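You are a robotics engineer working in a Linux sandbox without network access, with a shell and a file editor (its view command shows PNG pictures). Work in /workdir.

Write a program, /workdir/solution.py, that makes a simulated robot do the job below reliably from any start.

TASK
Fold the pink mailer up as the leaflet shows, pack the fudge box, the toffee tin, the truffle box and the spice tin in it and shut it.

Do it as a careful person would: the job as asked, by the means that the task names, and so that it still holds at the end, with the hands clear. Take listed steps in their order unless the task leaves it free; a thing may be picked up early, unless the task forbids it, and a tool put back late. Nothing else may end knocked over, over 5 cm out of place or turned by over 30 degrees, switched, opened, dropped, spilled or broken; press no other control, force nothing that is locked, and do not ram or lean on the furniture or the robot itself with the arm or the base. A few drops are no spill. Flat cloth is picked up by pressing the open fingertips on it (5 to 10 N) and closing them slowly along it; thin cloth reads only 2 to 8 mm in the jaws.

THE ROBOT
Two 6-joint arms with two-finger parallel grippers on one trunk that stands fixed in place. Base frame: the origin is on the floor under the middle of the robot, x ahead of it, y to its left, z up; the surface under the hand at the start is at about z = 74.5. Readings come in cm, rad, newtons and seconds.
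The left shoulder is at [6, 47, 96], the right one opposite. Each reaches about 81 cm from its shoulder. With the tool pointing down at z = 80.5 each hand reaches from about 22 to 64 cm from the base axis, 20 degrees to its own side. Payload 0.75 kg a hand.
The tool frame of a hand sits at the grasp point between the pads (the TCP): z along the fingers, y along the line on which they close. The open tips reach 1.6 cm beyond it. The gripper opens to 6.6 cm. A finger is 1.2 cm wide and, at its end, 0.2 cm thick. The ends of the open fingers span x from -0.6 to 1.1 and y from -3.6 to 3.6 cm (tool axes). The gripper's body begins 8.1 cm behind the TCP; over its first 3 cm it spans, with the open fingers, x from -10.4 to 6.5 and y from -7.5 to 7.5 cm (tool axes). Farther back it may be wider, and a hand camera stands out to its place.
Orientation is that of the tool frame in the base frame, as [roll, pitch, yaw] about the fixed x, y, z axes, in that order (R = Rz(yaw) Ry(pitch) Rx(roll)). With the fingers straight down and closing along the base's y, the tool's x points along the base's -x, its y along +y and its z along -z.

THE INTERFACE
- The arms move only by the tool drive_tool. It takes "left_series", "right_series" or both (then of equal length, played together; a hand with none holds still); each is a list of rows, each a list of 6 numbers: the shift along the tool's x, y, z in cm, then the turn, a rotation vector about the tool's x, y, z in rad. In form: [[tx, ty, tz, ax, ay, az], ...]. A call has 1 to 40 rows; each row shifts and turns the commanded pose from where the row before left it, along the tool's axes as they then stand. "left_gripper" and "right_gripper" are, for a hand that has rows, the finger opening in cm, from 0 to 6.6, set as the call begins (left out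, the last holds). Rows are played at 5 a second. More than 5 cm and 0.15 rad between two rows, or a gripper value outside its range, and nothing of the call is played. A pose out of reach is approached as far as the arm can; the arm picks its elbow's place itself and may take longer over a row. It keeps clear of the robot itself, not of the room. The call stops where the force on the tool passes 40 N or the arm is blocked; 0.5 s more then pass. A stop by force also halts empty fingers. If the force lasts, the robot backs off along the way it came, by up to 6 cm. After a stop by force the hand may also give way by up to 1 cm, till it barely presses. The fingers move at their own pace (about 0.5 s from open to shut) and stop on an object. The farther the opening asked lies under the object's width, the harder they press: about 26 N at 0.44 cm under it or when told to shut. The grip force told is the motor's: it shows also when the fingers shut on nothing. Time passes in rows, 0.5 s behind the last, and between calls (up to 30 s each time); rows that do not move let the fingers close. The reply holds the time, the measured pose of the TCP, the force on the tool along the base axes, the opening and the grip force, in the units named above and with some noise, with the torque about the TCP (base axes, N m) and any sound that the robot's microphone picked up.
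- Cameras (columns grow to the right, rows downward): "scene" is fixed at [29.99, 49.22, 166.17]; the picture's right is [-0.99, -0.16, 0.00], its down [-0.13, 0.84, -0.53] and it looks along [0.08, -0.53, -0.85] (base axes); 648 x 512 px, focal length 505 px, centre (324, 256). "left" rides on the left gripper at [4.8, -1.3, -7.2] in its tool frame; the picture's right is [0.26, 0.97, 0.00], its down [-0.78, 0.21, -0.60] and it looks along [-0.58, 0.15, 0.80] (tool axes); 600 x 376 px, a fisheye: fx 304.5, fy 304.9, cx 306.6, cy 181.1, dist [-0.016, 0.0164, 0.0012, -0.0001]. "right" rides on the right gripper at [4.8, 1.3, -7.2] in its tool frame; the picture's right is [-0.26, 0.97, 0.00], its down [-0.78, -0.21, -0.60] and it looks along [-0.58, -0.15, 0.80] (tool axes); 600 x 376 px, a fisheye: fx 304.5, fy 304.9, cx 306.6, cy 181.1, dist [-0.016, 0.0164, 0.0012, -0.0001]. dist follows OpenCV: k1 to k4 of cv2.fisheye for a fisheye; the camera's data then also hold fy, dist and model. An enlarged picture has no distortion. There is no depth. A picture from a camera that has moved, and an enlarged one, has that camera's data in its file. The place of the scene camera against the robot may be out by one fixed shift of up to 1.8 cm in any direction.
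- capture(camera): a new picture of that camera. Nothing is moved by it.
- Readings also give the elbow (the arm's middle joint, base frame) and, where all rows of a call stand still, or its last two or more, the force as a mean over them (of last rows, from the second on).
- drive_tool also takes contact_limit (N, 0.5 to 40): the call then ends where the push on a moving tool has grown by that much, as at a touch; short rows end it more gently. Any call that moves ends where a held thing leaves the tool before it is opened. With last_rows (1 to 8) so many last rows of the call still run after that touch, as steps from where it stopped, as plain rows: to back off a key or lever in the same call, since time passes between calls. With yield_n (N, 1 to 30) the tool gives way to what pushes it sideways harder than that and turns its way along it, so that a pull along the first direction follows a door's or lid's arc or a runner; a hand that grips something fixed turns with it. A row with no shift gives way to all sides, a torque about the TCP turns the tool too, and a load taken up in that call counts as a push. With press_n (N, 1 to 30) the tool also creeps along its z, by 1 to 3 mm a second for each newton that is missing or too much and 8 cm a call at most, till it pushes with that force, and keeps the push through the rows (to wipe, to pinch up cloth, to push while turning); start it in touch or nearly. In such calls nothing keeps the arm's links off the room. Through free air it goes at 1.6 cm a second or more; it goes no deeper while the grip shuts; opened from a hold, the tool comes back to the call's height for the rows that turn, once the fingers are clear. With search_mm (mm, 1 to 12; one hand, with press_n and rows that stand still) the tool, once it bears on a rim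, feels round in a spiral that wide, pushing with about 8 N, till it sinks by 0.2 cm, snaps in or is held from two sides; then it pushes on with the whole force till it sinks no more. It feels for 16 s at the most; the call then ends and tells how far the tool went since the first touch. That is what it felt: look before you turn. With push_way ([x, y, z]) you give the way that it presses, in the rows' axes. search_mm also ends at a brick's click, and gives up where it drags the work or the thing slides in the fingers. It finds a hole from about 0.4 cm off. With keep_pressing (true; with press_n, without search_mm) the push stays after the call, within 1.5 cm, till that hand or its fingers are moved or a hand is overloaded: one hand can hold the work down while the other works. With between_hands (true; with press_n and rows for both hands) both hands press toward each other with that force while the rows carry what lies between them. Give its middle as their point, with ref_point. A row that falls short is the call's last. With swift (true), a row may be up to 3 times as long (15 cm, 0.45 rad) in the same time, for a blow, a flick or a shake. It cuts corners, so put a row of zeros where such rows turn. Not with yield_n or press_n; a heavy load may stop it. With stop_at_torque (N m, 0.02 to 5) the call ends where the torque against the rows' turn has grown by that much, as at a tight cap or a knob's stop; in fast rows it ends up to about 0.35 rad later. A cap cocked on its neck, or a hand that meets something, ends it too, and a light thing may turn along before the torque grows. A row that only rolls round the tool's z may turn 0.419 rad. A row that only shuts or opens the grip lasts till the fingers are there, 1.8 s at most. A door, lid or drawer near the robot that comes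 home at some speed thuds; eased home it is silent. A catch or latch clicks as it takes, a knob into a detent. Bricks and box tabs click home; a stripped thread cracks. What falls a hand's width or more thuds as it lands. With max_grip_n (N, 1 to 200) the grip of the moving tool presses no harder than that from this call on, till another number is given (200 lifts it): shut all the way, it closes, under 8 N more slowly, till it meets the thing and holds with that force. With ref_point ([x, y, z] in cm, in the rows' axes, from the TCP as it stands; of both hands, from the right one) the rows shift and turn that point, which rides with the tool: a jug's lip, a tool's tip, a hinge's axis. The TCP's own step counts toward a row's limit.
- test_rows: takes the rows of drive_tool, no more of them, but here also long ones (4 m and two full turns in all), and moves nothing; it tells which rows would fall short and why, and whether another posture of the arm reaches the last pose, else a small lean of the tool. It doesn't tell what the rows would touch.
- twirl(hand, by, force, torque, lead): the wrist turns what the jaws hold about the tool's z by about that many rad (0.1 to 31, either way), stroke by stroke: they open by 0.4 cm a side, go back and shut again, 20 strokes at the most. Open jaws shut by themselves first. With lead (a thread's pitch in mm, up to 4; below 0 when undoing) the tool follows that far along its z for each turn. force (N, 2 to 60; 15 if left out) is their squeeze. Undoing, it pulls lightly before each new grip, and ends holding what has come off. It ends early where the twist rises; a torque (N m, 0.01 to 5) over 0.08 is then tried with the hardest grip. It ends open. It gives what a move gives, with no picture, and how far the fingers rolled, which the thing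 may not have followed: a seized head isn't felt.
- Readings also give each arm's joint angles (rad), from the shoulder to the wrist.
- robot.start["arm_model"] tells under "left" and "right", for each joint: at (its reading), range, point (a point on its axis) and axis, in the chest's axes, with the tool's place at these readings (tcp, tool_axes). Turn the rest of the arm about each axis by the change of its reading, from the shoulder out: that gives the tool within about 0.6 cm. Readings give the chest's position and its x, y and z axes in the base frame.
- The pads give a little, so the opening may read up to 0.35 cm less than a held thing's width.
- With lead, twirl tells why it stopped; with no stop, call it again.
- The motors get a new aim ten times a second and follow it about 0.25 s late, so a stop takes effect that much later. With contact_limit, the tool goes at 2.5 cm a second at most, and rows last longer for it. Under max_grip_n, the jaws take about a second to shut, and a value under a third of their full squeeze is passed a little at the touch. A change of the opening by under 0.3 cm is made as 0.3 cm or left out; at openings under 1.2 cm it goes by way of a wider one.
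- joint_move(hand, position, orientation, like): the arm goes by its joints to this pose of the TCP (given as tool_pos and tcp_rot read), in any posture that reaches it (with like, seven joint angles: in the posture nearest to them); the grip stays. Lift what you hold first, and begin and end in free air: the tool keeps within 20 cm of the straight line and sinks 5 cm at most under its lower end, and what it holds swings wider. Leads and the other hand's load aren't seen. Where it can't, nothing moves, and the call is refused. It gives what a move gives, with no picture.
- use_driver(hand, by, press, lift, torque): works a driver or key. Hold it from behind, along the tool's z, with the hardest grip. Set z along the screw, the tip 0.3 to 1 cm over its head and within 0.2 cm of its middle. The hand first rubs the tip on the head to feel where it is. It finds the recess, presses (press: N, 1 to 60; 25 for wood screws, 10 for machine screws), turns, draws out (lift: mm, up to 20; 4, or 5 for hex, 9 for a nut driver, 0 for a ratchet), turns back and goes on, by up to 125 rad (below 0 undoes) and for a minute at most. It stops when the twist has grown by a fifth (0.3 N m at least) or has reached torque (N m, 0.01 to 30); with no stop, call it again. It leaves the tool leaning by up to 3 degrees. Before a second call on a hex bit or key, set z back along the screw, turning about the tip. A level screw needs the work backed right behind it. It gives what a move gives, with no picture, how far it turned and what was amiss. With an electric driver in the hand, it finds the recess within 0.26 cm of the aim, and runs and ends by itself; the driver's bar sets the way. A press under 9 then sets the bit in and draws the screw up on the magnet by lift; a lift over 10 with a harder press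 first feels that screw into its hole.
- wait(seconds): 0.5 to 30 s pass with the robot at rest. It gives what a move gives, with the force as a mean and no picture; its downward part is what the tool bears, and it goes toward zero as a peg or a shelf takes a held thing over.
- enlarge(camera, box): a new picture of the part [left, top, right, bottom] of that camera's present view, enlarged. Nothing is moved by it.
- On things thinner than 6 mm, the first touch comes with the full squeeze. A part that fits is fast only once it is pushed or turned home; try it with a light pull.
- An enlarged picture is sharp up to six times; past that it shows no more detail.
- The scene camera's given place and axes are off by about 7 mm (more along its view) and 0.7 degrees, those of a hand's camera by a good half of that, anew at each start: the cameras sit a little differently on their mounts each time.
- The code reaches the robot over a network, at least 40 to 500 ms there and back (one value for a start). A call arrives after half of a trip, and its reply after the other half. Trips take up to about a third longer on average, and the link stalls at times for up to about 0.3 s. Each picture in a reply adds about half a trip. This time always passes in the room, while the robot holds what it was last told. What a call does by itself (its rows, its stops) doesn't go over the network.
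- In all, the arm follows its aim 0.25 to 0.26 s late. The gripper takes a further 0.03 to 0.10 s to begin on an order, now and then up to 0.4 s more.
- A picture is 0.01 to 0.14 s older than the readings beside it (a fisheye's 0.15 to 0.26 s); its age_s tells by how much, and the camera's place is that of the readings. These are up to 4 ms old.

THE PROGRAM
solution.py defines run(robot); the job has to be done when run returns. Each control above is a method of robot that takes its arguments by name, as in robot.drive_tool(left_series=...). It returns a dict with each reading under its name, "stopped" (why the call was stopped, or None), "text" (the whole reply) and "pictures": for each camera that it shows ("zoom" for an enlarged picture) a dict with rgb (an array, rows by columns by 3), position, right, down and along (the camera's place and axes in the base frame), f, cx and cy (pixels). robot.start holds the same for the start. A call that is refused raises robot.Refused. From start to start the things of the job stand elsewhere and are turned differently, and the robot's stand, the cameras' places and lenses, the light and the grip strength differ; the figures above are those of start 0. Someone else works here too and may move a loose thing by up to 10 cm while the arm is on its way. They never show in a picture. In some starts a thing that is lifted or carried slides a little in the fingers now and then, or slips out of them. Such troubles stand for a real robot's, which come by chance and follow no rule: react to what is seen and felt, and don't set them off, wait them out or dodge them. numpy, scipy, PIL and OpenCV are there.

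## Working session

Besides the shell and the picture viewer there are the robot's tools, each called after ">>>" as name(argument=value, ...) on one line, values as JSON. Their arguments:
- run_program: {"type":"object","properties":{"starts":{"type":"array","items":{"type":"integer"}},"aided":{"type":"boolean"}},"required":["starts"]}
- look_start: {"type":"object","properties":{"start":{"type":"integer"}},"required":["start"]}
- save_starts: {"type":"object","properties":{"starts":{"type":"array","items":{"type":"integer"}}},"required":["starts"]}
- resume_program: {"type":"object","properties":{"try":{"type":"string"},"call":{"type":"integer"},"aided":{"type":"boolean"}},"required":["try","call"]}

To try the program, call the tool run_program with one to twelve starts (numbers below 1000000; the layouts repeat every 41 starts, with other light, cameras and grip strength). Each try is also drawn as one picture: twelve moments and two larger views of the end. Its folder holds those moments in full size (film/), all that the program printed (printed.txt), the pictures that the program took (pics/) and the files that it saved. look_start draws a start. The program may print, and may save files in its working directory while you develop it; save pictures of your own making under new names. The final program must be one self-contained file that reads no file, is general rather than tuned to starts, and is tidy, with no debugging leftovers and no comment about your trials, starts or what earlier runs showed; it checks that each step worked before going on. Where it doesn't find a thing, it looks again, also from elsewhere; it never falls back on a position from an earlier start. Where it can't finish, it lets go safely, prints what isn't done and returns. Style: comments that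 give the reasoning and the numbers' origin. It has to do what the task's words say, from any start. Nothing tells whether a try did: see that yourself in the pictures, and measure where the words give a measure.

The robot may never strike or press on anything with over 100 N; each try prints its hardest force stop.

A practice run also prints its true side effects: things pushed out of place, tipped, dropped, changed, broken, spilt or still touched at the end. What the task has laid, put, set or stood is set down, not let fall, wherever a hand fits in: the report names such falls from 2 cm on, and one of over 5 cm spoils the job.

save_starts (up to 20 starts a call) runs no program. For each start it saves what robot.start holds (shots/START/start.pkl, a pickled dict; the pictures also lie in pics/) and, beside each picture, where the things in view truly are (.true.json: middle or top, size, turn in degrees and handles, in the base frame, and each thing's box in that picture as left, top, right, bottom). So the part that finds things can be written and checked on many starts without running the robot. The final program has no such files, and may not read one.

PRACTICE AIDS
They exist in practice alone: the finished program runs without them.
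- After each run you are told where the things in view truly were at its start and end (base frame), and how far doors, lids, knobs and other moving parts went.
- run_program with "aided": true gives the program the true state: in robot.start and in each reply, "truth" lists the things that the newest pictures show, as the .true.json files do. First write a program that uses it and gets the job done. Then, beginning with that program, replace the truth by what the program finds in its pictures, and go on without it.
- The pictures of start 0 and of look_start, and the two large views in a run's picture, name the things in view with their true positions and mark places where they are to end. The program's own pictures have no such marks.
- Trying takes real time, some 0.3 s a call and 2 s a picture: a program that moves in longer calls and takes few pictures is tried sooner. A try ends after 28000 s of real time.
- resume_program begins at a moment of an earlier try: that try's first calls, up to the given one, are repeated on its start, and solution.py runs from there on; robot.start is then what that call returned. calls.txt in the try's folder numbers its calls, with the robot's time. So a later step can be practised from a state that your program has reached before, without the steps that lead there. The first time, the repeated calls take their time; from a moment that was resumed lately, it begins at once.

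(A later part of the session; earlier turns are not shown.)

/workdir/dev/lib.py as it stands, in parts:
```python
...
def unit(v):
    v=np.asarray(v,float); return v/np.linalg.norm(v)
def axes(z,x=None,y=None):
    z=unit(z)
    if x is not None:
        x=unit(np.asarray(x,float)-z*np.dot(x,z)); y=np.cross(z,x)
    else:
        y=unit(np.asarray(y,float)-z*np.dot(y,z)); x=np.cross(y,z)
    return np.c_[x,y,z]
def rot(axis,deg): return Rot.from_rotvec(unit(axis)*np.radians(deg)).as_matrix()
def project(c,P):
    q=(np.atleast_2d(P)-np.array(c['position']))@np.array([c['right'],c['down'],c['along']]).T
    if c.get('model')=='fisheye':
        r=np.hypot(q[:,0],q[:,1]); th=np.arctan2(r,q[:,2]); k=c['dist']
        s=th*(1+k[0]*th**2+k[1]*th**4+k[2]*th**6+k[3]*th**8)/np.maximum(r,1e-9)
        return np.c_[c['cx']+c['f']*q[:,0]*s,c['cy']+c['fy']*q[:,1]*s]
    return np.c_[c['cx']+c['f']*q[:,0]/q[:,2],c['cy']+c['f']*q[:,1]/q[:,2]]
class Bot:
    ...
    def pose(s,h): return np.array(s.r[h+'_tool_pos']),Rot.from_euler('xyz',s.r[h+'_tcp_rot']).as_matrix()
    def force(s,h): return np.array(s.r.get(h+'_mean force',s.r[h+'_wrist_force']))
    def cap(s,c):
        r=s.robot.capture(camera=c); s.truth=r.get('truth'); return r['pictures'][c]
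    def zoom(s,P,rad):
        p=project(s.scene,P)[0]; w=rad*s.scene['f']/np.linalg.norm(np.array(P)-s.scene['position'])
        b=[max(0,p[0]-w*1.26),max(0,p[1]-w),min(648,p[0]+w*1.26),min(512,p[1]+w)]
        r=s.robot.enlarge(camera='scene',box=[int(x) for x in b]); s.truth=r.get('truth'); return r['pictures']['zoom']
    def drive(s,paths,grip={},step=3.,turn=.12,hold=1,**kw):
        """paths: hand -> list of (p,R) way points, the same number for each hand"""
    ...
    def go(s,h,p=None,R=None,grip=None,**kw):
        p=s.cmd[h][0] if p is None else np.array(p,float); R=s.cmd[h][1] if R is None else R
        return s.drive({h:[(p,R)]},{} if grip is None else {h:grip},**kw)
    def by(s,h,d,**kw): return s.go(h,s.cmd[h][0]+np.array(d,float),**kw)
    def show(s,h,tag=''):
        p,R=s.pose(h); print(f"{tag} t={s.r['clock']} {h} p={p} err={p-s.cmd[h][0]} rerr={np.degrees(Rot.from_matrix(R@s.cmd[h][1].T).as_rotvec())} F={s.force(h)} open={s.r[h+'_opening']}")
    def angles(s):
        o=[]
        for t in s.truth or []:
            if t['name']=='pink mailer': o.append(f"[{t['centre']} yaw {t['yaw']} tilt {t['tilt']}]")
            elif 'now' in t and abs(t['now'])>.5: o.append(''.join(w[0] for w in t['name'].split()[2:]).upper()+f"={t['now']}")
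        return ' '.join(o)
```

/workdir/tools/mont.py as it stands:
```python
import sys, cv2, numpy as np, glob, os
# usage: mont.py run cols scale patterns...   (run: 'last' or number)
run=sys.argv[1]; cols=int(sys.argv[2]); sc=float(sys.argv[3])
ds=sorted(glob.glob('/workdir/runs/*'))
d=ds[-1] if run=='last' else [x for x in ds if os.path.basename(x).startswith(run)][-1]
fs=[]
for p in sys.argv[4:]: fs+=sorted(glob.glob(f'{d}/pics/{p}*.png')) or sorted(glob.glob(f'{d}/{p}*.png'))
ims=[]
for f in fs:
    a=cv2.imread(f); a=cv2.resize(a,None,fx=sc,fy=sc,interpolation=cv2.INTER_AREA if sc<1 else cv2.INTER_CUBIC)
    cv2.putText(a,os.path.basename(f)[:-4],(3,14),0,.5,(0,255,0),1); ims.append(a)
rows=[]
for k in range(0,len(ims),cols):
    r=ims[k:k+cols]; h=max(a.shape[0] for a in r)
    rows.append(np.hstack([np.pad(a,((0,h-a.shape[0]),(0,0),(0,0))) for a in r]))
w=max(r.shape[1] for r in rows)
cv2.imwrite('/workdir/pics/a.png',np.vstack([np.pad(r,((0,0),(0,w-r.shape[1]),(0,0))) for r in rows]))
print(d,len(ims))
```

>>> run_program(starts=[7])

```text
start 7: the program ran to its end; ended at 14 s after 10 calls; force stops 0; side effects: none; picture: runs/004_start7/film.png
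truly, at the start (base frame, cm): pink mailer middle [27.9, -13.7, 74.6], turned -85.0 degrees; fudge box middle [49.9, 16.1, 76.3], turned -15.0 degrees; pink mailer inside top [28.3, -13.7, 74.8], turned -85.0 degrees; toffee tin middle [52.9, 24.6, 76.3], turned -26.0 degrees; truffle box middle [34.6, -45.2, 76.3], turned -108.0 degrees; spice tin middle [42.9, -48.5, 76.3], turned -119.0 degrees; pink mailer right inner wall middle [29.7, -32.3, 74.6], turned to 0.0 degrees (shut 90.0, open 0.0); pink mailer right wall top middle [29.4, -29.1, 74.6], turned to 0.0 degrees (shut 90.0, open 0.0); pink mailer right outer wall middle [29.1, -25.9, 74.6], turned to -0.0 degrees (shut 90.0, open 0.0); pink mailer right back ear middle [37.4, -24.3, 74.6], turned to 0.0 degrees (shut 90.0, open 0.0); pink mailer left back ear middle [35.2, -1.5, 74.6], turned to 0.0 degrees (shut 90.0, open 0.0); pink mailer left wall top middle [26.4, 1.7, 74.6], turned to 0.0 degrees (shut 90.0, open 0.0); pink mailer left inner wall middle [26.1, 4.9, 74.6], turned to 0.0 degrees (shut 90.0, open 0.0); pink mailer left outer wall middle [26.8, -1.5, 74.6], turned to -0.0 degrees (shut 90.0, open 0.0); pink mailer left lid wing middle [43.9, -1.8, 74.6], turned to 0.0 degrees (shut 90.0, open 0.0); pink mailer right front ear middle [20.7, -25.9, 74.6], turned to -0.0 degrees (shut 90.0, open 0.0)
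truly, at the end (base frame, cm): pink mailer middle [27.9, -13.7, 74.6], turned -85.0 degrees; fudge box middle [49.9, 16.1, 76.3], turned -15.0 degrees; pink mailer inside top [28.3, -13.7, 74.8], turned -85.0 degrees; toffee tin middle [52.9, 24.6, 76.3], turned -26.0 degrees; truffle box middle [34.6, -45.2, 76.3], turned -108.0 degrees; spice tin middle [42.9, -48.5, 76.3], turned -119.0 degrees; pink mailer left back ear middle [35.2, -1.5, 74.6], turned to 0.0 degrees (shut 90.0, open 0.0); pink mailer left outer wall middle [26.8, -1.5, 74.6], turned to -0.0 degrees (shut 90.0, open 0.0); pink mailer left wall top middle [26.4, 1.7, 74.6], turned to 0.0 degrees (shut 90.0, open 0.0); pink mailer back wall middle [36.5, -12.9, 74.6], turned to -0.0 degrees (shut 90.0, open 0.0); pink mailer left inner wall middle [26.1, 4.9, 74.6], turned to 0.0 degrees (shut 90.0, open 0.0); pink mailer left lid wing middle [43.9, -1.8, 74.6], turned to 0.0 degrees (shut 90.0, open 0.0); pink mailer left front ear middle [18.5, -3.1, 74.6], turned to -0.0 degrees (shut 90.0, open 0.0); pink mailer lid middle [44.8, -12.1, 74.6], turned to -0.0 degrees (shut 90.0, open 0.0); pink mailer front wall middle [19.4, -14.5, 74.6], turned to 0.0 degrees (shut 90.0, open 0.0); pink mailer right back ear middle [37.4, -24.3, 74.6], turned to 0.0 degrees (shut 90.0, open 0.0)
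truly, parts that move: pink mailer right inner wall turns from 90 (shut) to 0 (open) degrees: 0 at the start, 0 to 0 on the way, 0 at the end; pink mailer right wall top turns from 90 (shut) to 0 (open) degrees: 0 at the start, 0 to 0 on the way, 0 at the end; pink mailer right outer wall turns from 90 (shut) to 0 (open) degrees: -0 at the start, -0 to -0 on the way, -0 at the end; pink mailer right back ear turns from 90 (shut) to 0 (open) degrees: 0 at the start, 0 to 0 on the way, 0 at the end; pink mailer left back ear turns from 90 (shut) to 0 (open) degrees: 0 at the start, 0 to 0 on the way, 0 at the end; pink mailer left wall top turns from 90 (shut) to 0 (open) degrees: 0 at the start, 0 to 0 on the way, 0 at the end; pink mailer left inner wall turns from 90 (shut) to 0 (open) degrees: 0 at the start, 0 to 0 on the way, 0 at the end; pink mailer left outer wall turns from 90 (shut) to 0 (open) degrees: -0 at the start, -0 to -0 on the way, -0 at the end
[-0.    0.49 -0.87]
 t=7.9 right p=[32.1  -5.3  97.08] err=[ 0.1  -0.3   0.08] rerr=[-0.27 -0.25 -0.38] F=[-2.3  -8.68  1.55] open=0.0
 t=9.9 right p=[32.04 -5.15 97.06] err=[ 0.04 -0.15  0.06] rerr=[-0.4  -0.17 -0.04] F=[-1.97 -8.91  1.83] open=6.6
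 t=14.0 right p=[32.07 -5.1  97.12] err=[ 0.07 -0.1   0.12] rerr=[-0.   -0.37 -0.14] F=[-1.02 -5.31  1.95] open=0.0
```

```bash
cd /workdir; d=$(ls -d runs/* | tail -1); cut -c1-300 $d/printed.txt; python3 tools/mont.py last 3 1 '*zoom'
```

```text
[-0.    0.49 -0.87]
 t=7.9 right p=[32.1  -5.3  97.08] err=[ 0.1  -0.3   0.08] rerr=[-0.27 -0.25 -0.38] F=[-2.3  -8.68  1.55] open=0.0
 t=9.9 right p=[32.04 -5.15 97.06] err=[ 0.04 -0.15  0.06] rerr=[-0.4  -0.17 -0.04] F=[-1.97 -8.91  1.83] open=6.6
 t=14.0 right p=[32.07 -5.1  97.12] err=[ 0.07 -0.1   0.12] rerr=[-0.   -0.37 -0.14] F=[-1.02 -5.31  1.95] open=0.0
/workdir/runs/004_start7 6
```

View /workdir/pics/a.png

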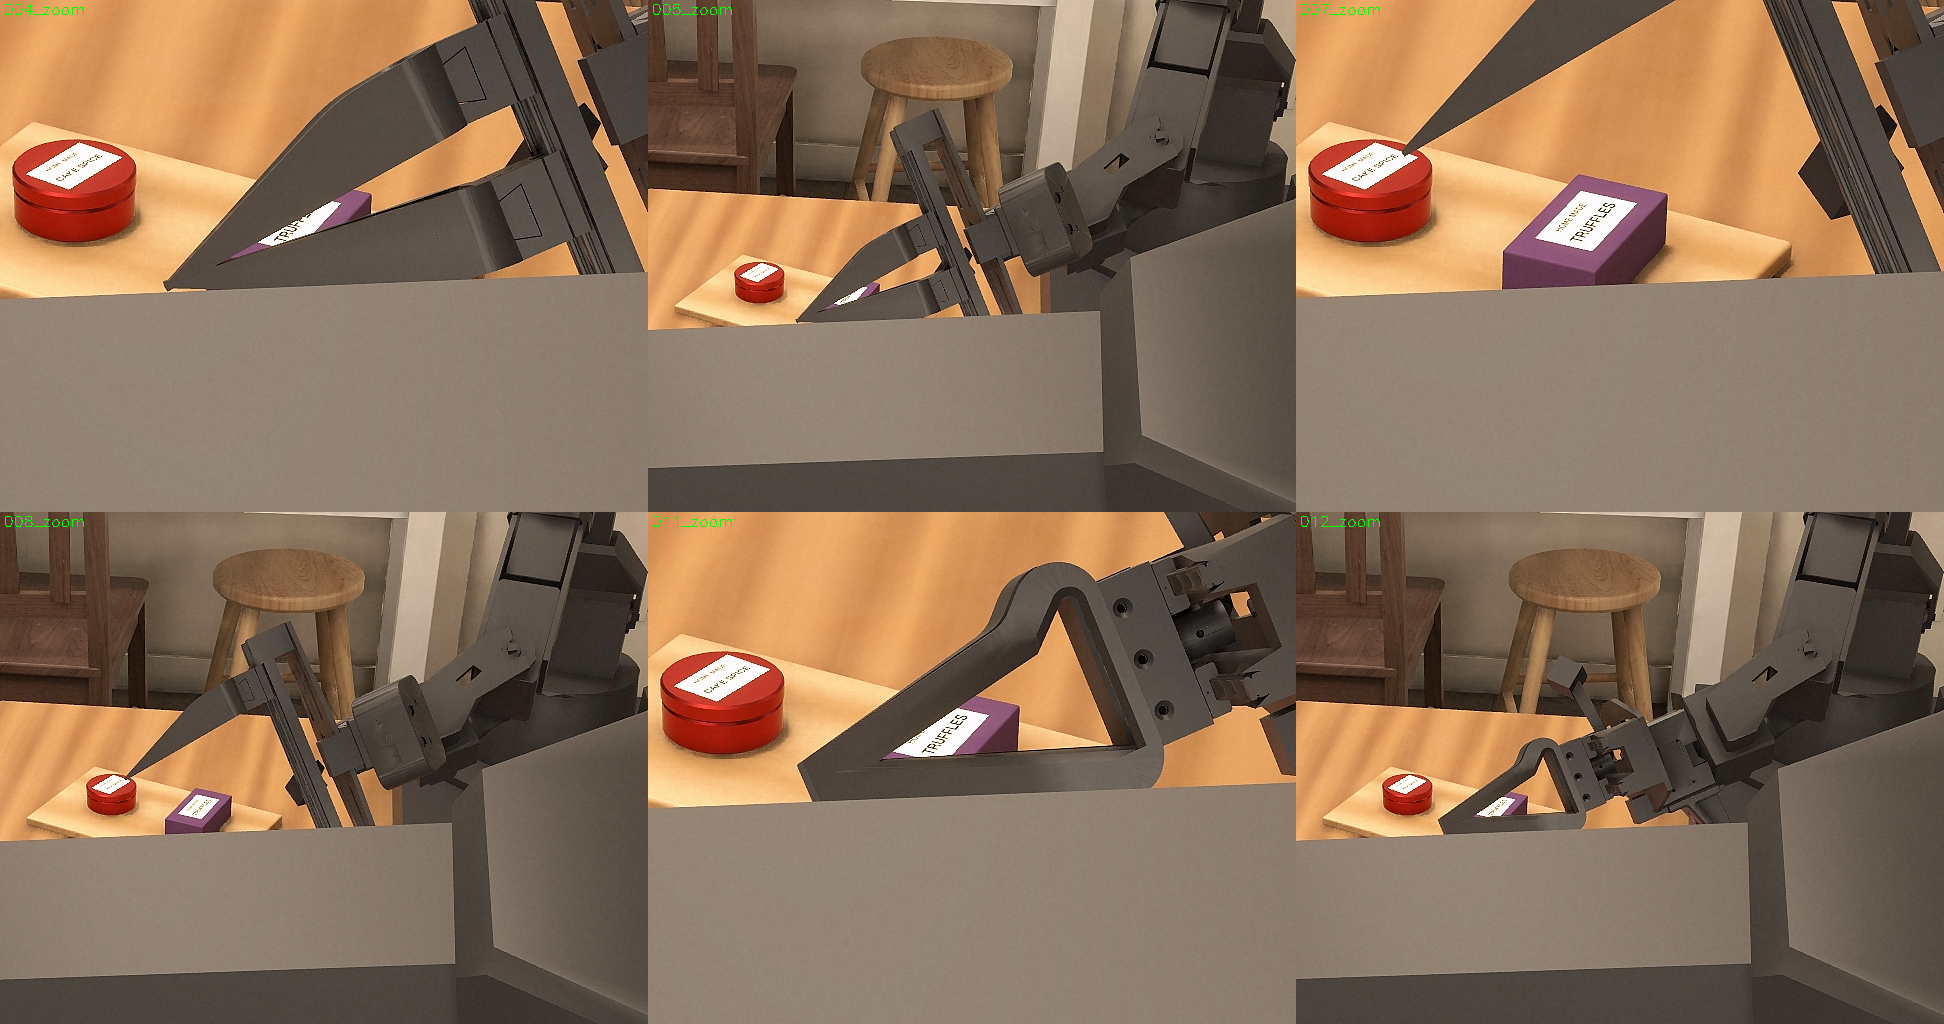

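```bash
cd /workdir; cat > solution.py <<'E'
import sys; sys.path.insert(0,'/workdir/dev')
from lib import *
def run(robot):
    b=Bot(robot)
    b.go('left',[45,50,85])
    P=np.array([38,-10,100.]); v=unit(P-b.scene['position'])
    z=unit(np.cross(v,[0,0,1])); z*=np.sign(z[0]); z=unit(z+0.5*np.cross(v,z)*np.sign(-np.cross(v,z)[2]))
    out=[]
    for R,g in ((axes(z,x=v),0),(axes(z,x=v),6.6),(axes(z,y=v),0)):
        b.go('right',P,R,grip=g,hold=3); b.show('right')
        for d,rad in ((3,6),(10,15)):
            c=b.zoom(P-d*z,rad); out.append((c,b.pose('right')))
    pickle.dump(out,open('/workdir/dev/grip.pkl','wb'))
E
```

```text
(no output)
```

>>> run_program(starts=[7])

```text
start 7: the program ran to its end; ended at 15 s after 10 calls; force stops 0; side effects: none; picture: runs/005_start7/film.png
truly, at the start (base frame, cm): pink mailer middle [27.9, -13.7, 74.6], turned -85.0 degrees; fudge box middle [49.9, 16.1, 76.3], turned -15.0 degrees; pink mailer inside top [28.3, -13.7, 74.8], turned -85.0 degrees; toffee tin middle [52.9, 24.6, 76.3], turned -26.0 degrees; truffle box middle [34.6, -45.2, 76.3], turned -108.0 degrees; spice tin middle [42.9, -48.5, 76.3], turned -119.0 degrees; pink mailer right inner wall middle [29.7, -32.3, 74.6], turned to 0.0 degrees (shut 90.0, open 0.0); pink mailer right wall top middle [29.4, -29.1, 74.6], turned to 0.0 degrees (shut 90.0, open 0.0); pink mailer right outer wall middle [29.1, -25.9, 74.6], turned to -0.0 degrees (shut 90.0, open 0.0); pink mailer right back ear middle [37.4, -24.3, 74.6], turned to 0.0 degrees (shut 90.0, open 0.0); pink mailer left back ear middle [35.2, -1.5, 74.6], turned to 0.0 degrees (shut 90.0, open 0.0); pink mailer left wall top middle [26.4, 1.7, 74.6],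 turned to 0.0 degrees (shut 90.0, open 0.0); pink mailer left inner wall middle [26.1, 4.9, 74.6], turned to 0.0 degrees (shut 90.0, open 0.0); pink mailer left outer wall middle [26.8, -1.5, 74.6], turned to -0.0 degrees (shut 90.0, open 0.0); pink mailer left lid wing middle [43.9, -1.8, 74.6], turned to 0.0 degrees (shut 90.0, open 0.0); pink mailer right front ear middle [20.7, -25.9, 74.6], turned to -0.0 degrees (shut 90.0, open 0.0)
truly, at the end (base frame, cm): pink mailer middle [27.9, -13.7, 74.6], turned -85.0 degrees; fudge box middle [49.9, 16.1, 76.3], turned -15.0 degrees; pink mailer inside top [28.3, -13.7, 74.8], turned -85.0 degrees; toffee tin middle [52.9, 24.6, 76.3], turned -26.0 degrees; truffle box middle [34.6, -45.2, 76.3], turned -108.0 degrees; spice tin middle [42.9, -48.5, 76.3], turned -119.0 degrees; pink mailer back wall middle [36.5, -12.9, 74.6], turned to -0.0 degrees (shut 90.0, open 0.0); pink mailer lid middle [44.8, -12.1, 74.6], turned to -0.0 degrees (shut 90.0, open 0.0); pink mailer left back ear middle [35.2, -1.5, 74.6], turned to 0.0 degrees (shut 90.0, open 0.0); pink mailer left lid wing middle [43.9, -1.8, 74.6], turned to 0.0 degrees (shut 90.0, open 0.0); pink mailer left outer wall middle [26.8, -1.5, 74.6], turned to -0.0 degrees (shut 90.0, open 0.0); pink mailer tuck flap middle [52.8, -11.3, 74.6], turned to -0.0 degrees (shut 90.0, open 0.0); pink mailer right back ear middle [37.4, -24.3, 74.6], turned to 0.0 degrees (shut 90.0, open 0.0); pink mailer right lid wing middle [45.9, -22.4, 74.6], turned to 0.0 degrees (shut 90.0, open 0.0); pink mailer left wall top middle [26.4, 1.7, 74.6], turned to 0.0 degrees (shut 90.0, open 0.0); first sweets board middle [51.4, 20.3, 74.9], turned -19.0 degrees
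truly, parts that move: pink mailer right inner wall turns from 90 (shut) to 0 (open) degrees: 0 at the start, 0 to 0 on the way, 0 at the end; pink mailer right wall top turns from 90 (shut) to 0 (open) degrees: 0 at the start, 0 to 0 on the way, 0 at the end; pink mailer right outer wall turns from 90 (shut) to 0 (open) degrees: -0 at the start, -0 to -0 on the way, -0 at the end; pink mailer right back ear turns from 90 (shut) to 0 (open) degrees: 0 at the start, 0 to 0 on the way, 0 at the end; pink mailer left back ear turns from 90 (shut) to 0 (open) degrees: 0 at the start, 0 to 0 on the way, 0 at the end; pink mailer left wall top turns from 90 (shut) to 0 (open) degrees: 0 at the start, 0 to 0 on the way, 0 at the end; pink mailer left inner wall turns from 90 (shut) to 0 (open) degrees: 0 at the start, 0 to 0 on the way, 0 at the end; pink mailer left outer wall turns from 90 (shut) to 0 (open) degrees: -0 at the start, -0 to -0 on the way, -0 at the end
 t=8.5 right p=[ 38.03  -9.95 100.45] err=[0.03 0.05 0.45] rerr=[ 0.4  -0.42 -0.13] F=[-0.02  0.48  4.61] open=0.0
 t=10.4 right p=[ 38.03  -9.99 100.41] err=[0.03 0.01 0.41] rerr=[ 0.29 -0.44 -0.13] F=[1.17 0.09 4.  ] open=6.6
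 t=14.6 right p=[ 38.01 -10.06 100.22] err=[ 0.01 -0.06  0.22] rerr=[-0.13 -0.29  0.01] F=[-1.4  -1.03  1.  ] open=0.0
```

```bash
cd /workdir; python3 - <<'E'
import sys; sys.path.insert(0,'dev')
from lib import *
out=pickle.load(open('dev/grip.pkl','rb'))
ims=[]
for i,(c,(p,R)) in enumerate(out):
    s=50 if i%2==0 else 20
    n=600; a=(np.arange(n)-n/2)/s; z=(np.arange(n)-n*0.85+ (-50 if i%2==0 else 0))/s
    Z,A=np.meshgrid(z,a,indexing='ij')
    ax=R[:,1] if i<4 else R[:,0]
    P=p+Z.reshape(-1,1)*R[:,2]+A.reshape(-1,1)*ax
    q=project(c,P).astype(np.float32)
    im=cv2.remap(c['rgb'][:,:,::-1],q[:,0].reshape(n,n),q[:,1].reshape(n,n),cv2.INTER_LINEAR)
    im=(255*(im/255.)**.7).astype(np.uint8)
    st=1 if i%2==0 else 2
    for k in range(-30,31,st):
        x=int(n/2+k*s); y=int((k-z[0])*s)
        cv2.line(im,(x,0),(x,n),(0,200,0) if k else (255,0,0),1); cv2.line(im,(0,y),(n,y),(0,200,0) if k else (255,0,0),1)
        cv2.putText(im,str(k),(x,12),0,.4,(0,0,255)); cv2.putText(im,str(k),(0,y),0,.4,(0,0,255))
    ims.append(im)
cv2.imwrite('pics/a.png',np.vstack([np.hstack(ims[0::2]),np.hstack(ims[1::2])]))
E
```

```text
(no output)
```

View /workdir/pics/a.png

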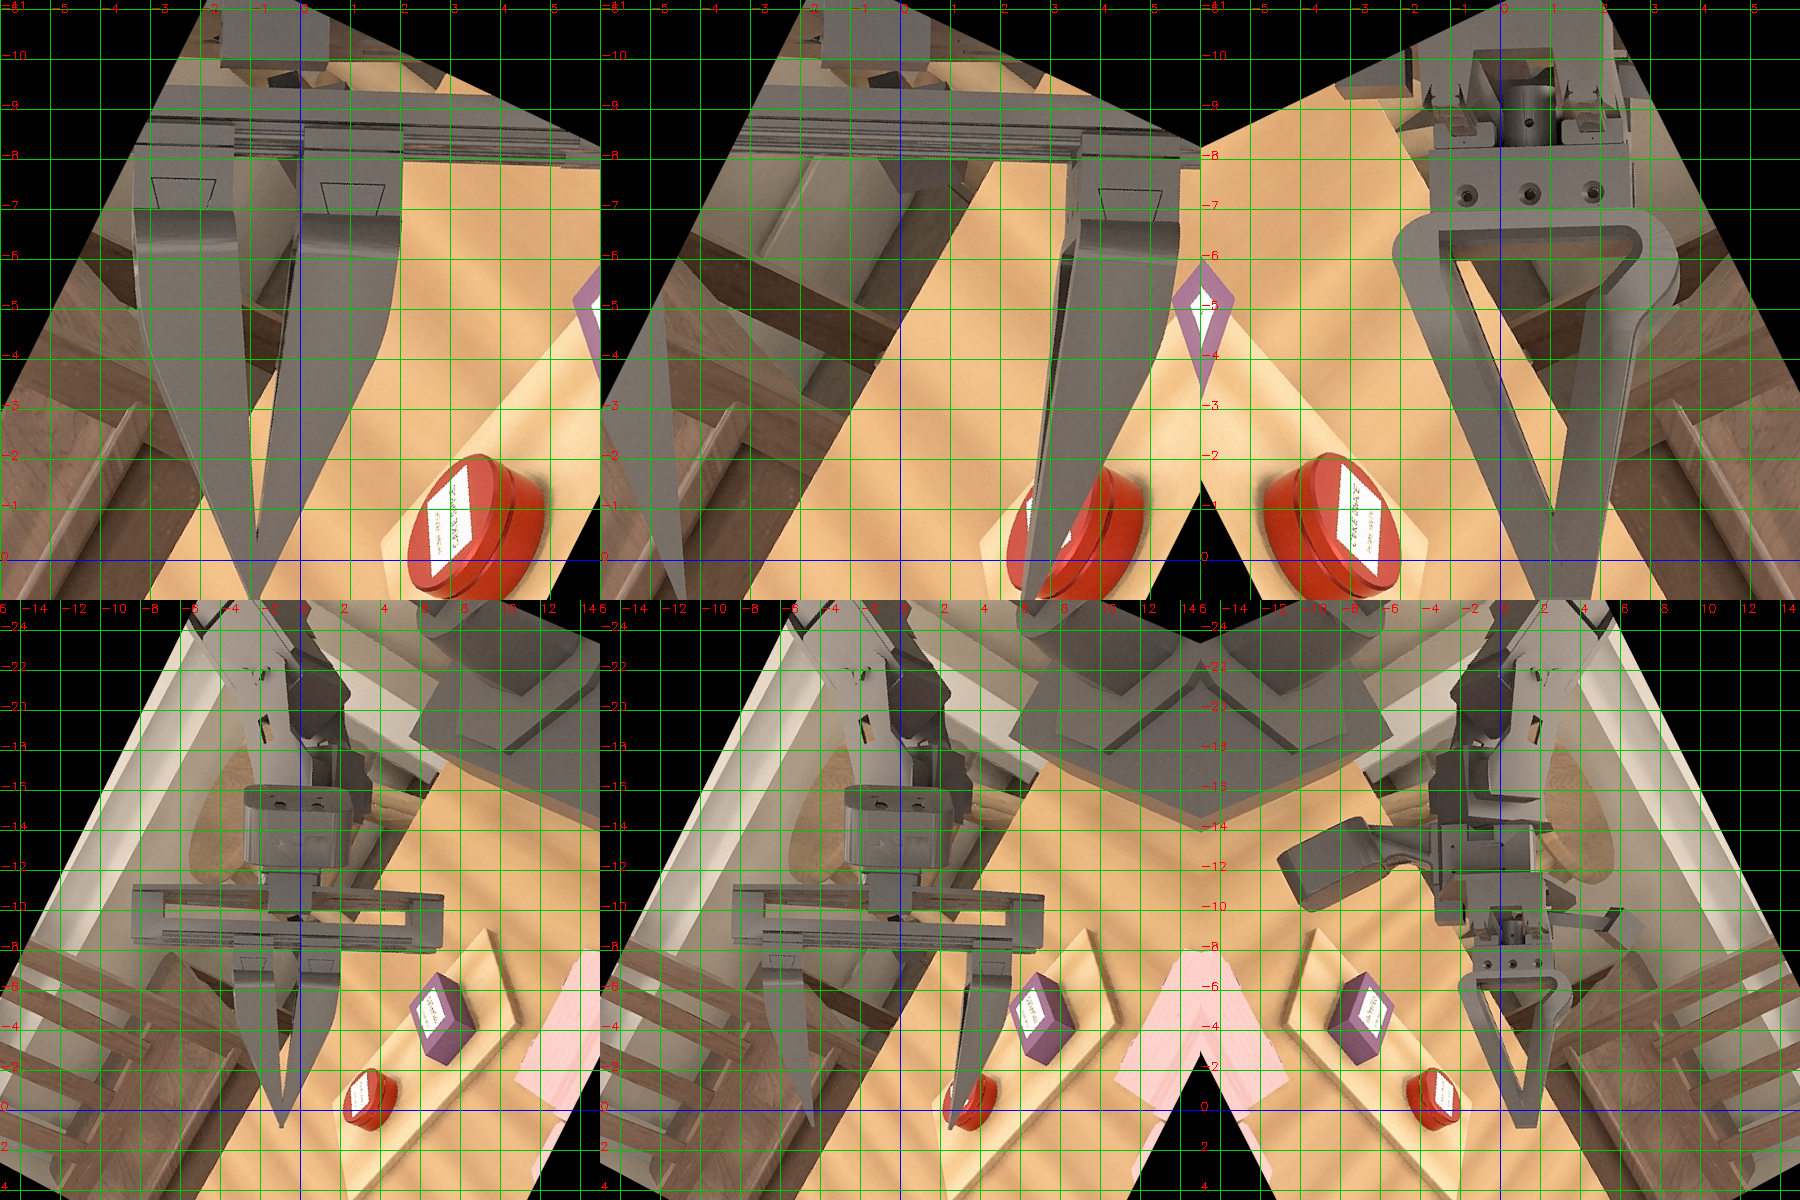

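```bash
cd /workdir; cat >> dev/lib.py <<'E'
def mailer(truth):
    t=[t for t in truth if t['name']=='pink mailer'][0]
    return np.array([t['centre'][0],t['centre'][1],74.5]),rot([0,0,1],t['yaw']+90)
TIP=np.array([0.25,0,1.6])
DOWN=np.diag([-1.,1,-1])
X,Y,Z=np.eye(3)
E
cat > solution.py <<'E'
import sys; sys.path.insert(0,'/workdir/dev')
from lib import *
def run(robot):
    b=Bot(robot); O,M=mailer(robot.start['truth'])
    W=lambda u,v,w:O+M@np.array([u,v,w])
    def look(tag):
        b.zoom(W(0,12,3),14); b.show('left',tag); print('     ',b.angles())
    Rr=M@rot(X,30)@DOWN; Rl=M@rot(X,-55)@DOWN; tl=np.array([.25,3.3,1.6])
    b.drive({'right':[(W(0,-4,6)-Rr@TIP,Rr)],'left':[(W(0,24,6)-Rl@tl,Rl)]},{'right':0,'left':6.6})
    b.by('right',[0,0,-8],step=.5,contact_limit=5); b.show('right'); b.by('right',[0,0,-.8]); b.show('right')
    b.by('left',[0,0,-8],step=.5,contact_limit=5); b.show('left'); print(b.pose('left')[0]+b.pose('left')[1]@tl)
    b.by('left',[0,0,-.2])
    look('down'); b.cap('left')
    for i in range(4):
        b.by('left',M@[0,-1,0],step=.3); look('in'); b.cap('left')
    for i in range(2):
        b.by('left',M@[0,-.5,1],step=.3); look('up'); b.cap('left')
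E
```

```text
(no output)
```

>>> run_program(starts=[5], aided=true)

```text
start 5: the program ran to its end; ended at 25 s after 25 calls; force stops 0; side effects: gift is still touched; picture: runs/006_start5/film.png
truly, at the start (base frame, cm): pink mailer middle [33.4, -2.4, 74.6], turned -93.0 degrees; fudge box middle [41.5, 40.4, 76.3], turned 143.0 degrees; pink mailer inside top [33.8, -2.4, 74.8], turned -93.0 degrees; toffee tin middle [35.6, 33.6, 76.3], turned 132.0 degrees; truffle box middle [34.4, -45.9, 76.3], turned 6.0 degrees; spice tin middle [34.0, -36.9, 76.3], turned -5.0 degrees; pink mailer left outer wall middle [34.2, 9.8, 74.6], turned to -0.0 degrees (shut 90.0, open 0.0); pink mailer left wall top middle [34.4, 13.1, 74.6], turned to 0.0 degrees (shut 90.0, open 0.0); pink mailer left inner wall middle [34.6, 16.2, 74.6], turned to 0.0 degrees (shut 90.0, open 0.0); pink mailer left front ear middle [25.7, 9.6, 74.6], turned to -0.0 degrees (shut 90.0, open 0.0); pink mailer left back ear middle [42.5, 8.6, 74.6], turned to 0.0 degrees (shut 90.0, open 0.0); pink mailer right inner wall middle [32.3, -21.0, 74.6], turned to 0.0 degrees (shut 90.0, open 0.0); pink mailer right wall top middle [32.5, -17.8, 74.6], turned to 0.0 degrees (shut 90.0, open 0.0); pink mailer front wall middle [24.9, -1.9, 74.6], turned to 0.0 degrees (shut 90.0, open 0.0); pink mailer back wall middle [42.0, -2.9, 74.6], turned to -0.0 degrees (shut 90.0, open 0.0); pink mailer right outer wall middle [32.7, -14.6, 74.6], turned to -0.0 degrees (shut 90.0, open 0.0)
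truly, at the end (base frame, cm): pink mailer middle [33.6, -2.1, 74.7], turned -94.0 degrees; fudge box middle [41.5, 40.4, 76.3], turned 143.0 degrees; pink mailer inside top [34.0, -2.2, 74.8], turned -94.0 degrees; toffee tin middle [35.6, 33.6, 76.3], turned 132.0 degrees; truffle box middle [34.4, -45.9, 76.3], turned 6.0 degrees; spice tin middle [34.0, -36.9, 76.3], turned -5.0 degrees; pink mailer right outer wall middle [32.8, -14.4, 74.7], turned to 0.0 degrees (shut 90.0, open 0.0); pink mailer back wall middle [42.1, -2.7, 74.7], turned to -0.0 degrees (shut 90.0, open 0.0); pink mailer right back ear middle [41.2, -14.1, 74.7], turned to 0.0 degrees (shut 90.0, open 0.0); pink mailer front wall middle [25.1, -1.6, 74.7], turned to 0.0 degrees (shut 90.0, open 0.0); pink mailer left inner wall middle [34.7, 16.5, 74.7], turned to -0.0 degrees (shut 90.0, open 0.0); pink mailer right wall top middle [32.6, -17.6, 74.7], turned to -0.0 degrees (shut 90.0, open 0.0); pink mailer left wall top middle [34.5, 13.3, 74.7], turned to -0.0 degrees (shut 90.0, open 0.0); pink mailer right front ear middle [24.4, -13.1, 74.7], turned to 0.0 degrees (shut 90.0, open 0.0); pink mailer left outer wall middle [34.3, 10.1, 74.7], turned to 0.0 degrees (shut 90.0, open 0.0); pink mailer right inner wall middle [32.4, -20.8, 74.7], turned to -0.0 degrees (shut 90.0, open 0.0)
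truly, parts that move: pink mailer left outer wall turns from 90 (shut) to 0 (open) degrees: -0 at the start, -0 to -0 on the way, 0 at the end; pink mailer left wall top turns from 90 (shut) to 0 (open) degrees: 0 at the start, 0 to 0 on the way, -0 at the end; pink mailer left inner wall turns from 90 (shut) to 0 (open) degrees: 0 at the start, 0 to 0 on the way, -0 at the end; pink mailer left front ear turns from 90 (shut) to 0 (open) degrees: -0 at the start, -0 to -0 on the way, -0 at the end; pink mailer left back ear turns from 90 (shut) to 0 (open) degrees: 0 at the start, 0 to 0 on the way, 0 at the end; pink mailer right inner wall turns from 90 (shut) to 0 (open) degrees: 0 at the start, 0 to 0 on the way, -0 at the end; pink mailer right wall top turns from 90 (shut) to 0 (open) degrees: 0 at the start, 0 to 0 on the way, -0 at the end; pink mailer front wall turns from 90 (shut) to 0 (open) degrees: 0 at the start, 0 to 0 on the way, 0 at the end
 t=6.7 right p=[33.65 -6.83 76.1 ] err=[0.25 0.38 0.  ] rerr=[ 0.77 -0.56  0.22] F=[2.  2.  0.7] open=0.0
 t=7.8 right p=[33.69 -6.67 76.11] err=[0.29 0.54 0.81] rerr=[ 1.33 -0.87  0.4 ] F=[-1.6 -1.4  5.7] open=0.0
 t=9.1 left p=[35.08 20.64 84.48] err=[ 0.2  -0.33  0.  ] rerr=[-0.76 -0.65 -0.07] F=[ 1.3 -0.5 -2.6] open=6.61
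[34.9  21.19 80.85]
down t=10.2 left p=[35.08 20.65 84.49] err=[ 0.2  -0.32  0.21] rerr=[-0.76 -0.65 -0.07] F=[ 1.8 -0.1 -2.4] open=6.61
      [[33.6, -2.1, 74.7] yaw -94.0 tilt 0]
in t=12.7 left p=[34.97 19.77 84.64] err=[ 0.15 -0.2   0.36] rerr=[-0.93 -0.64 -0.13] F=[-7.2  3.4  1.6] open=6.61
      [[33.6, -2.1, 74.7] yaw -94.0 tilt 0]
in t=15.0 left p=[34.9  18.81 84.78] err=[ 0.13 -0.17  0.5 ] rerr=[-0.88 -0.76 -0.13] F=[-6.8  3.8  3.8] open=6.61
      [[33.6, -2.1, 74.7] yaw -94.0 tilt 0]
in t=17.3 left p=[34.89 17.86 84.95] err=[ 0.17 -0.12  0.67] rerr=[-0.83 -0.93 -0.13] F=[-8.8  5.6  3.8] open=6.61
      [[33.6, -2.1, 74.7] yaw -94.0 tilt 0]
in t=19.6 left p=[34.83 16.91 84.9 ] err=[ 0.16 -0.07  0.62] rerr=[-0.83 -0.93 -0.13] F=[-8.8  5.4  3.7] open=6.61
      [[33.6, -2.1, 74.7] yaw -94.0 tilt 0]
up t=21.9 left p=[34.56 16.54 84.83] err=[-0.08  0.06 -0.45] rerr=[-0.24  0.59  0.1 ] F=[-2.3  2.3 -6.6] open=6.61
      [[33.6, -2.1, 74.7] yaw -94.0 tilt 0]
up t=24.2 left p=[34.55 16.09 85.68] err=[-0.06  0.11 -0.6 ] rerr=[-0.05  0.92  0.1 ] F=[-1.3  1.8 -8.1] open=6.61
      [[33.6, -2.1, 74.7] yaw -94.0 tilt 0]
```

```bash
cd /workdir; python3 tools/mont.py last 4 .7 '0[0-9][0-9]_left' '*zoom'
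```

```text
/workdir/runs/006_start5 15
```

View /workdir/pics/a.png

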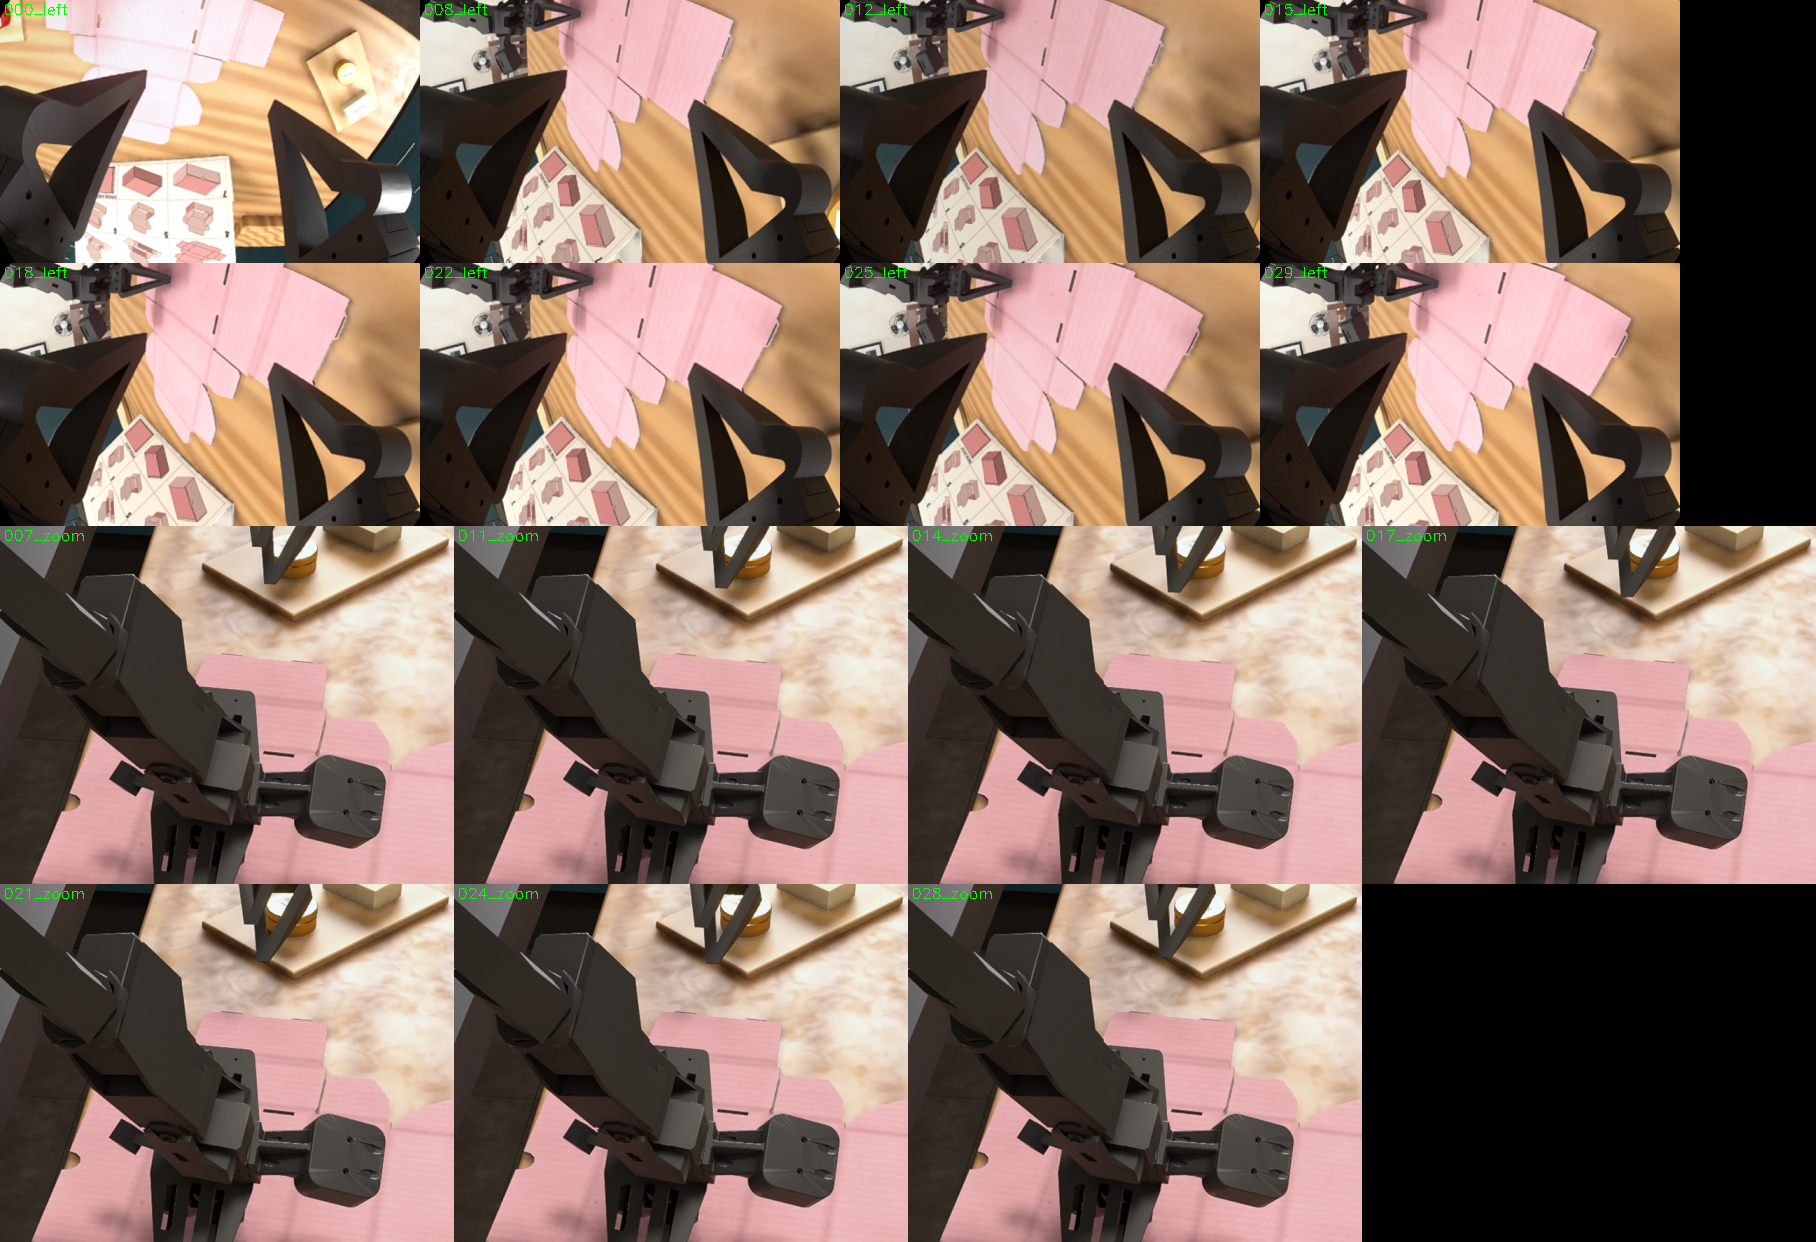

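```bash
cd /workdir; cat > solution.py <<'E'
import sys; sys.path.insert(0,'/workdir/dev')
from lib import *
def run(robot):
    b=Bot(robot); O,M=mailer(robot.start['truth'])
    W=lambda u,v,w:O+M@np.array([u,v,w])
    tl=np.array([.25,3.3,1.6])
    def look(tag):
        b.cap('left'); p,R=b.pose('left'); print(tag,M.T@(p+R@tl-O),b.force('left'),b.angles())
    Rr=M@rot(X,30)@DOWN; Rl=M@rot(X,-45)@DOWN
    b.drive({'right':[(W(0,-4,6)-Rr@TIP,Rr)],'left':[(W(0,23,6)-Rl@tl,Rl)]},{'right':0,'left':6.6})
    b.drive({'right':[(W(0,-4,-1)-Rr@TIP,Rr)],'left':[(W(0,23,-.8)-Rl@tl,Rl)]},step=1)
    look('down'); b.show('right')
    for i in range(4):
        b.by('left',M@[0,-1,0],step=.3); look('in')
    for i in range(3):
        b.by('left',M@[0,-.5,1],step=.3); look('up')
E
```

```text
(no output)
```

>>> run_program(starts=[5], aided=true)

```text
start 5: the program ran to its end; ended at 19 s after 17 calls; force stops 1, the hardest at 40 N; side effects: gift is still touched; picture: runs/007_start5/film.png
truly, at the start (base frame, cm): pink mailer middle [33.4, -2.4, 74.6], turned -93.0 degrees; fudge box middle [41.5, 40.4, 76.3], turned 143.0 degrees; pink mailer inside top [33.8, -2.4, 74.8], turned -93.0 degrees; toffee tin middle [35.6, 33.6, 76.3], turned 132.0 degrees; truffle box middle [34.4, -45.9, 76.3], turned 6.0 degrees; spice tin middle [34.0, -36.9, 76.3], turned -5.0 degrees; pink mailer left outer wall middle [34.2, 9.8, 74.6], turned to -0.0 degrees (shut 90.0, open 0.0); pink mailer left wall top middle [34.4, 13.1, 74.6], turned to 0.0 degrees (shut 90.0, open 0.0); pink mailer left inner wall middle [34.6, 16.2, 74.6], turned to 0.0 degrees (shut 90.0, open 0.0); pink mailer left front ear middle [25.7, 9.6, 74.6], turned to -0.0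 degrees (shut 90.0, open 0.0); pink mailer left back ear middle [42.5, 8.6, 74.6], turned to 0.0 degrees (shut 90.0, open 0.0); pink mailer right inner wall middle [32.3, -21.0, 74.6], turned to 0.0 degrees (shut 90.0, open 0.0); pink mailer right wall top middle [32.5, -17.8, 74.6], turned to 0.0 degrees (shut 90.0, open 0.0); pink mailer front wall middle [24.9, -1.9, 74.6], turned to 0.0 degrees (shut 90.0, open 0.0); pink mailer back wall middle [42.0, -2.9, 74.6], turned to -0.0 degrees (shut 90.0, open 0.0); pink mailer right outer wall middle [32.7, -14.6, 74.6], turned to -0.0 degrees (shut 90.0, open 0.0)
truly, at the end (base frame, cm): pink mailer middle [33.6, -2.4, 74.6], turned -94.0 degrees; fudge box middle [41.5, 40.4, 76.3], turned 143.0 degrees; pink mailer inside top [34.0, -2.4, 74.8], turned -94.0 degrees; toffee tin middle [35.6, 33.6, 76.3], turned 132.0 degrees; truffle box middle [34.4, -45.9, 76.3], turned 6.0 degrees; spice tin middle [34.0, -36.9, 76.3], turned -5.0 degrees; pink mailer left inner wall middle [34.8, 16.3, 74.6], turned to 0.0 degrees (shut 90.0, open 0.0); pink mailer left wall top middle [34.6, 13.1, 74.7], turned to -0.0 degrees (shut 90.0, open 0.0); pink mailer right outer wall middle [32.8, -14.6, 74.7], turned to 0.0 degrees (shut 90.0, open 0.0); pink mailer left outer wall middle [34.4, 9.9, 74.7], turned to 0.0 degrees (shut 90.0, open 0.0); pink mailer back wall middle [42.1, -2.9, 74.6], turned to -0.0 degrees (shut 90.0, open 0.0); pink mailer right back ear middle [41.3, -14.4, 74.7], turned to 0.0 degrees (shut 90.0, open 0.0); pink mailer front wall middle [25.1, -1.8, 74.7], turned to 0.0 degrees (shut 90.0, open 0.0); pink mailer right wall top middle [32.6, -17.8, 74.7], turned to -0.0 degrees (shut 90.0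, open 0.0); pink mailer left front ear middle [25.9, 9.6, 74.7], turned to 0.0 degrees (shut 90.0, open 0.0); pink mailer right front ear middle [24.5, -13.3, 74.7], turned to 0.0 degrees (shut 90.0, open 0.0)
truly, parts that move: pink mailer left outer wall turns from 90 (shut) to 0 (open) degrees: -0 at the start, -0 to -0 on the way, 0 at the end; pink mailer left wall top turns from 90 (shut) to 0 (open) degrees: 0 at the start, 0 to 0 on the way, -0 at the end; pink mailer left inner wall turns from 90 (shut) to 0 (open) degrees: 0 at the start, 0 to 0 on the way, 0 at the end; pink mailer left front ear turns from 90 (shut) to 0 (open) degrees: -0 at the start, -0 to -0 on the way, 0 at the end; pink mailer left back ear turns from 90 (shut) to 0 (open) degrees: 0 at the start, 0 to 0 on the way, 0 at the end; pink mailer right inner wall turns from 90 (shut) to 0 (open) degrees: 0 at the start, 0 to 0 on the way, 0 at the end; pink mailer right wall top turns from 90 (shut) to 0 (open) degrees: 0 at the start, 0 to 0 on the way, -0 at the end; pink mailer front wall turns from 90 (shut) to 0 (open) degrees: 0 at the start, 0 to 0 on the way, 0 at the end
down [ 0.17 22.77  0.48] [-15.   15.3  28.7] [[33.5, -2.2, 74.6] yaw -94.0 tilt 0]
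 t=4.9 right p=[33.71 -6.88 76.06] err=[0.31 0.33 1.17] rerr=[ 0.65 -0.67 -0.07] F=[-5.3 -7.7 15.6] open=0.0
   STOP stopped in row 3 (left hand): the force on the tool passed its limit at 40 N (the readings are from after the stop); the commanded pose is now the measured one
in [ 0.14 22.74  0.5 ] [0.4 1.4 5.6] [[33.6, -2.2, 74.7] yaw -94.0 tilt 0]
in [ 0.01 21.86  0.68] [-6.7  5.2  3.9] [[33.6, -2.2, 74.6] yaw -94.0 tilt 0]
in [ 0.17 20.88  0.82] [-8.4  6.7  7.1] [[33.6, -2.2, 74.7] yaw -94.0 tilt 0]
in [ 0.19 19.86  0.85] [-7.4  7.   6. ] [[33.6, -2.3, 74.6] yaw -94.0 tilt 0]
up [-0.13 19.65  0.83] [-0.5  1.9 -5.3] [[33.6, -2.4, 74.6] yaw -94.0 tilt 0]
up [-0.43 19.17  1.48] [-1.4  1.2 -8.1] [[33.6, -2.4, 74.6] yaw -94.0 tilt 0]
up [-0.45 18.72  2.51] [-1.7  1.2 -7.3] [[33.6, -2.4, 74.6] yaw -94.0 tilt 0]
```

```bash
cd /workdir; rm runs/*/pics/000_*; python3 tools/mont.py last 4 .6 '0[0-9][0-9]_left'
```

```text
/workdir/runs/007_start5 8
```

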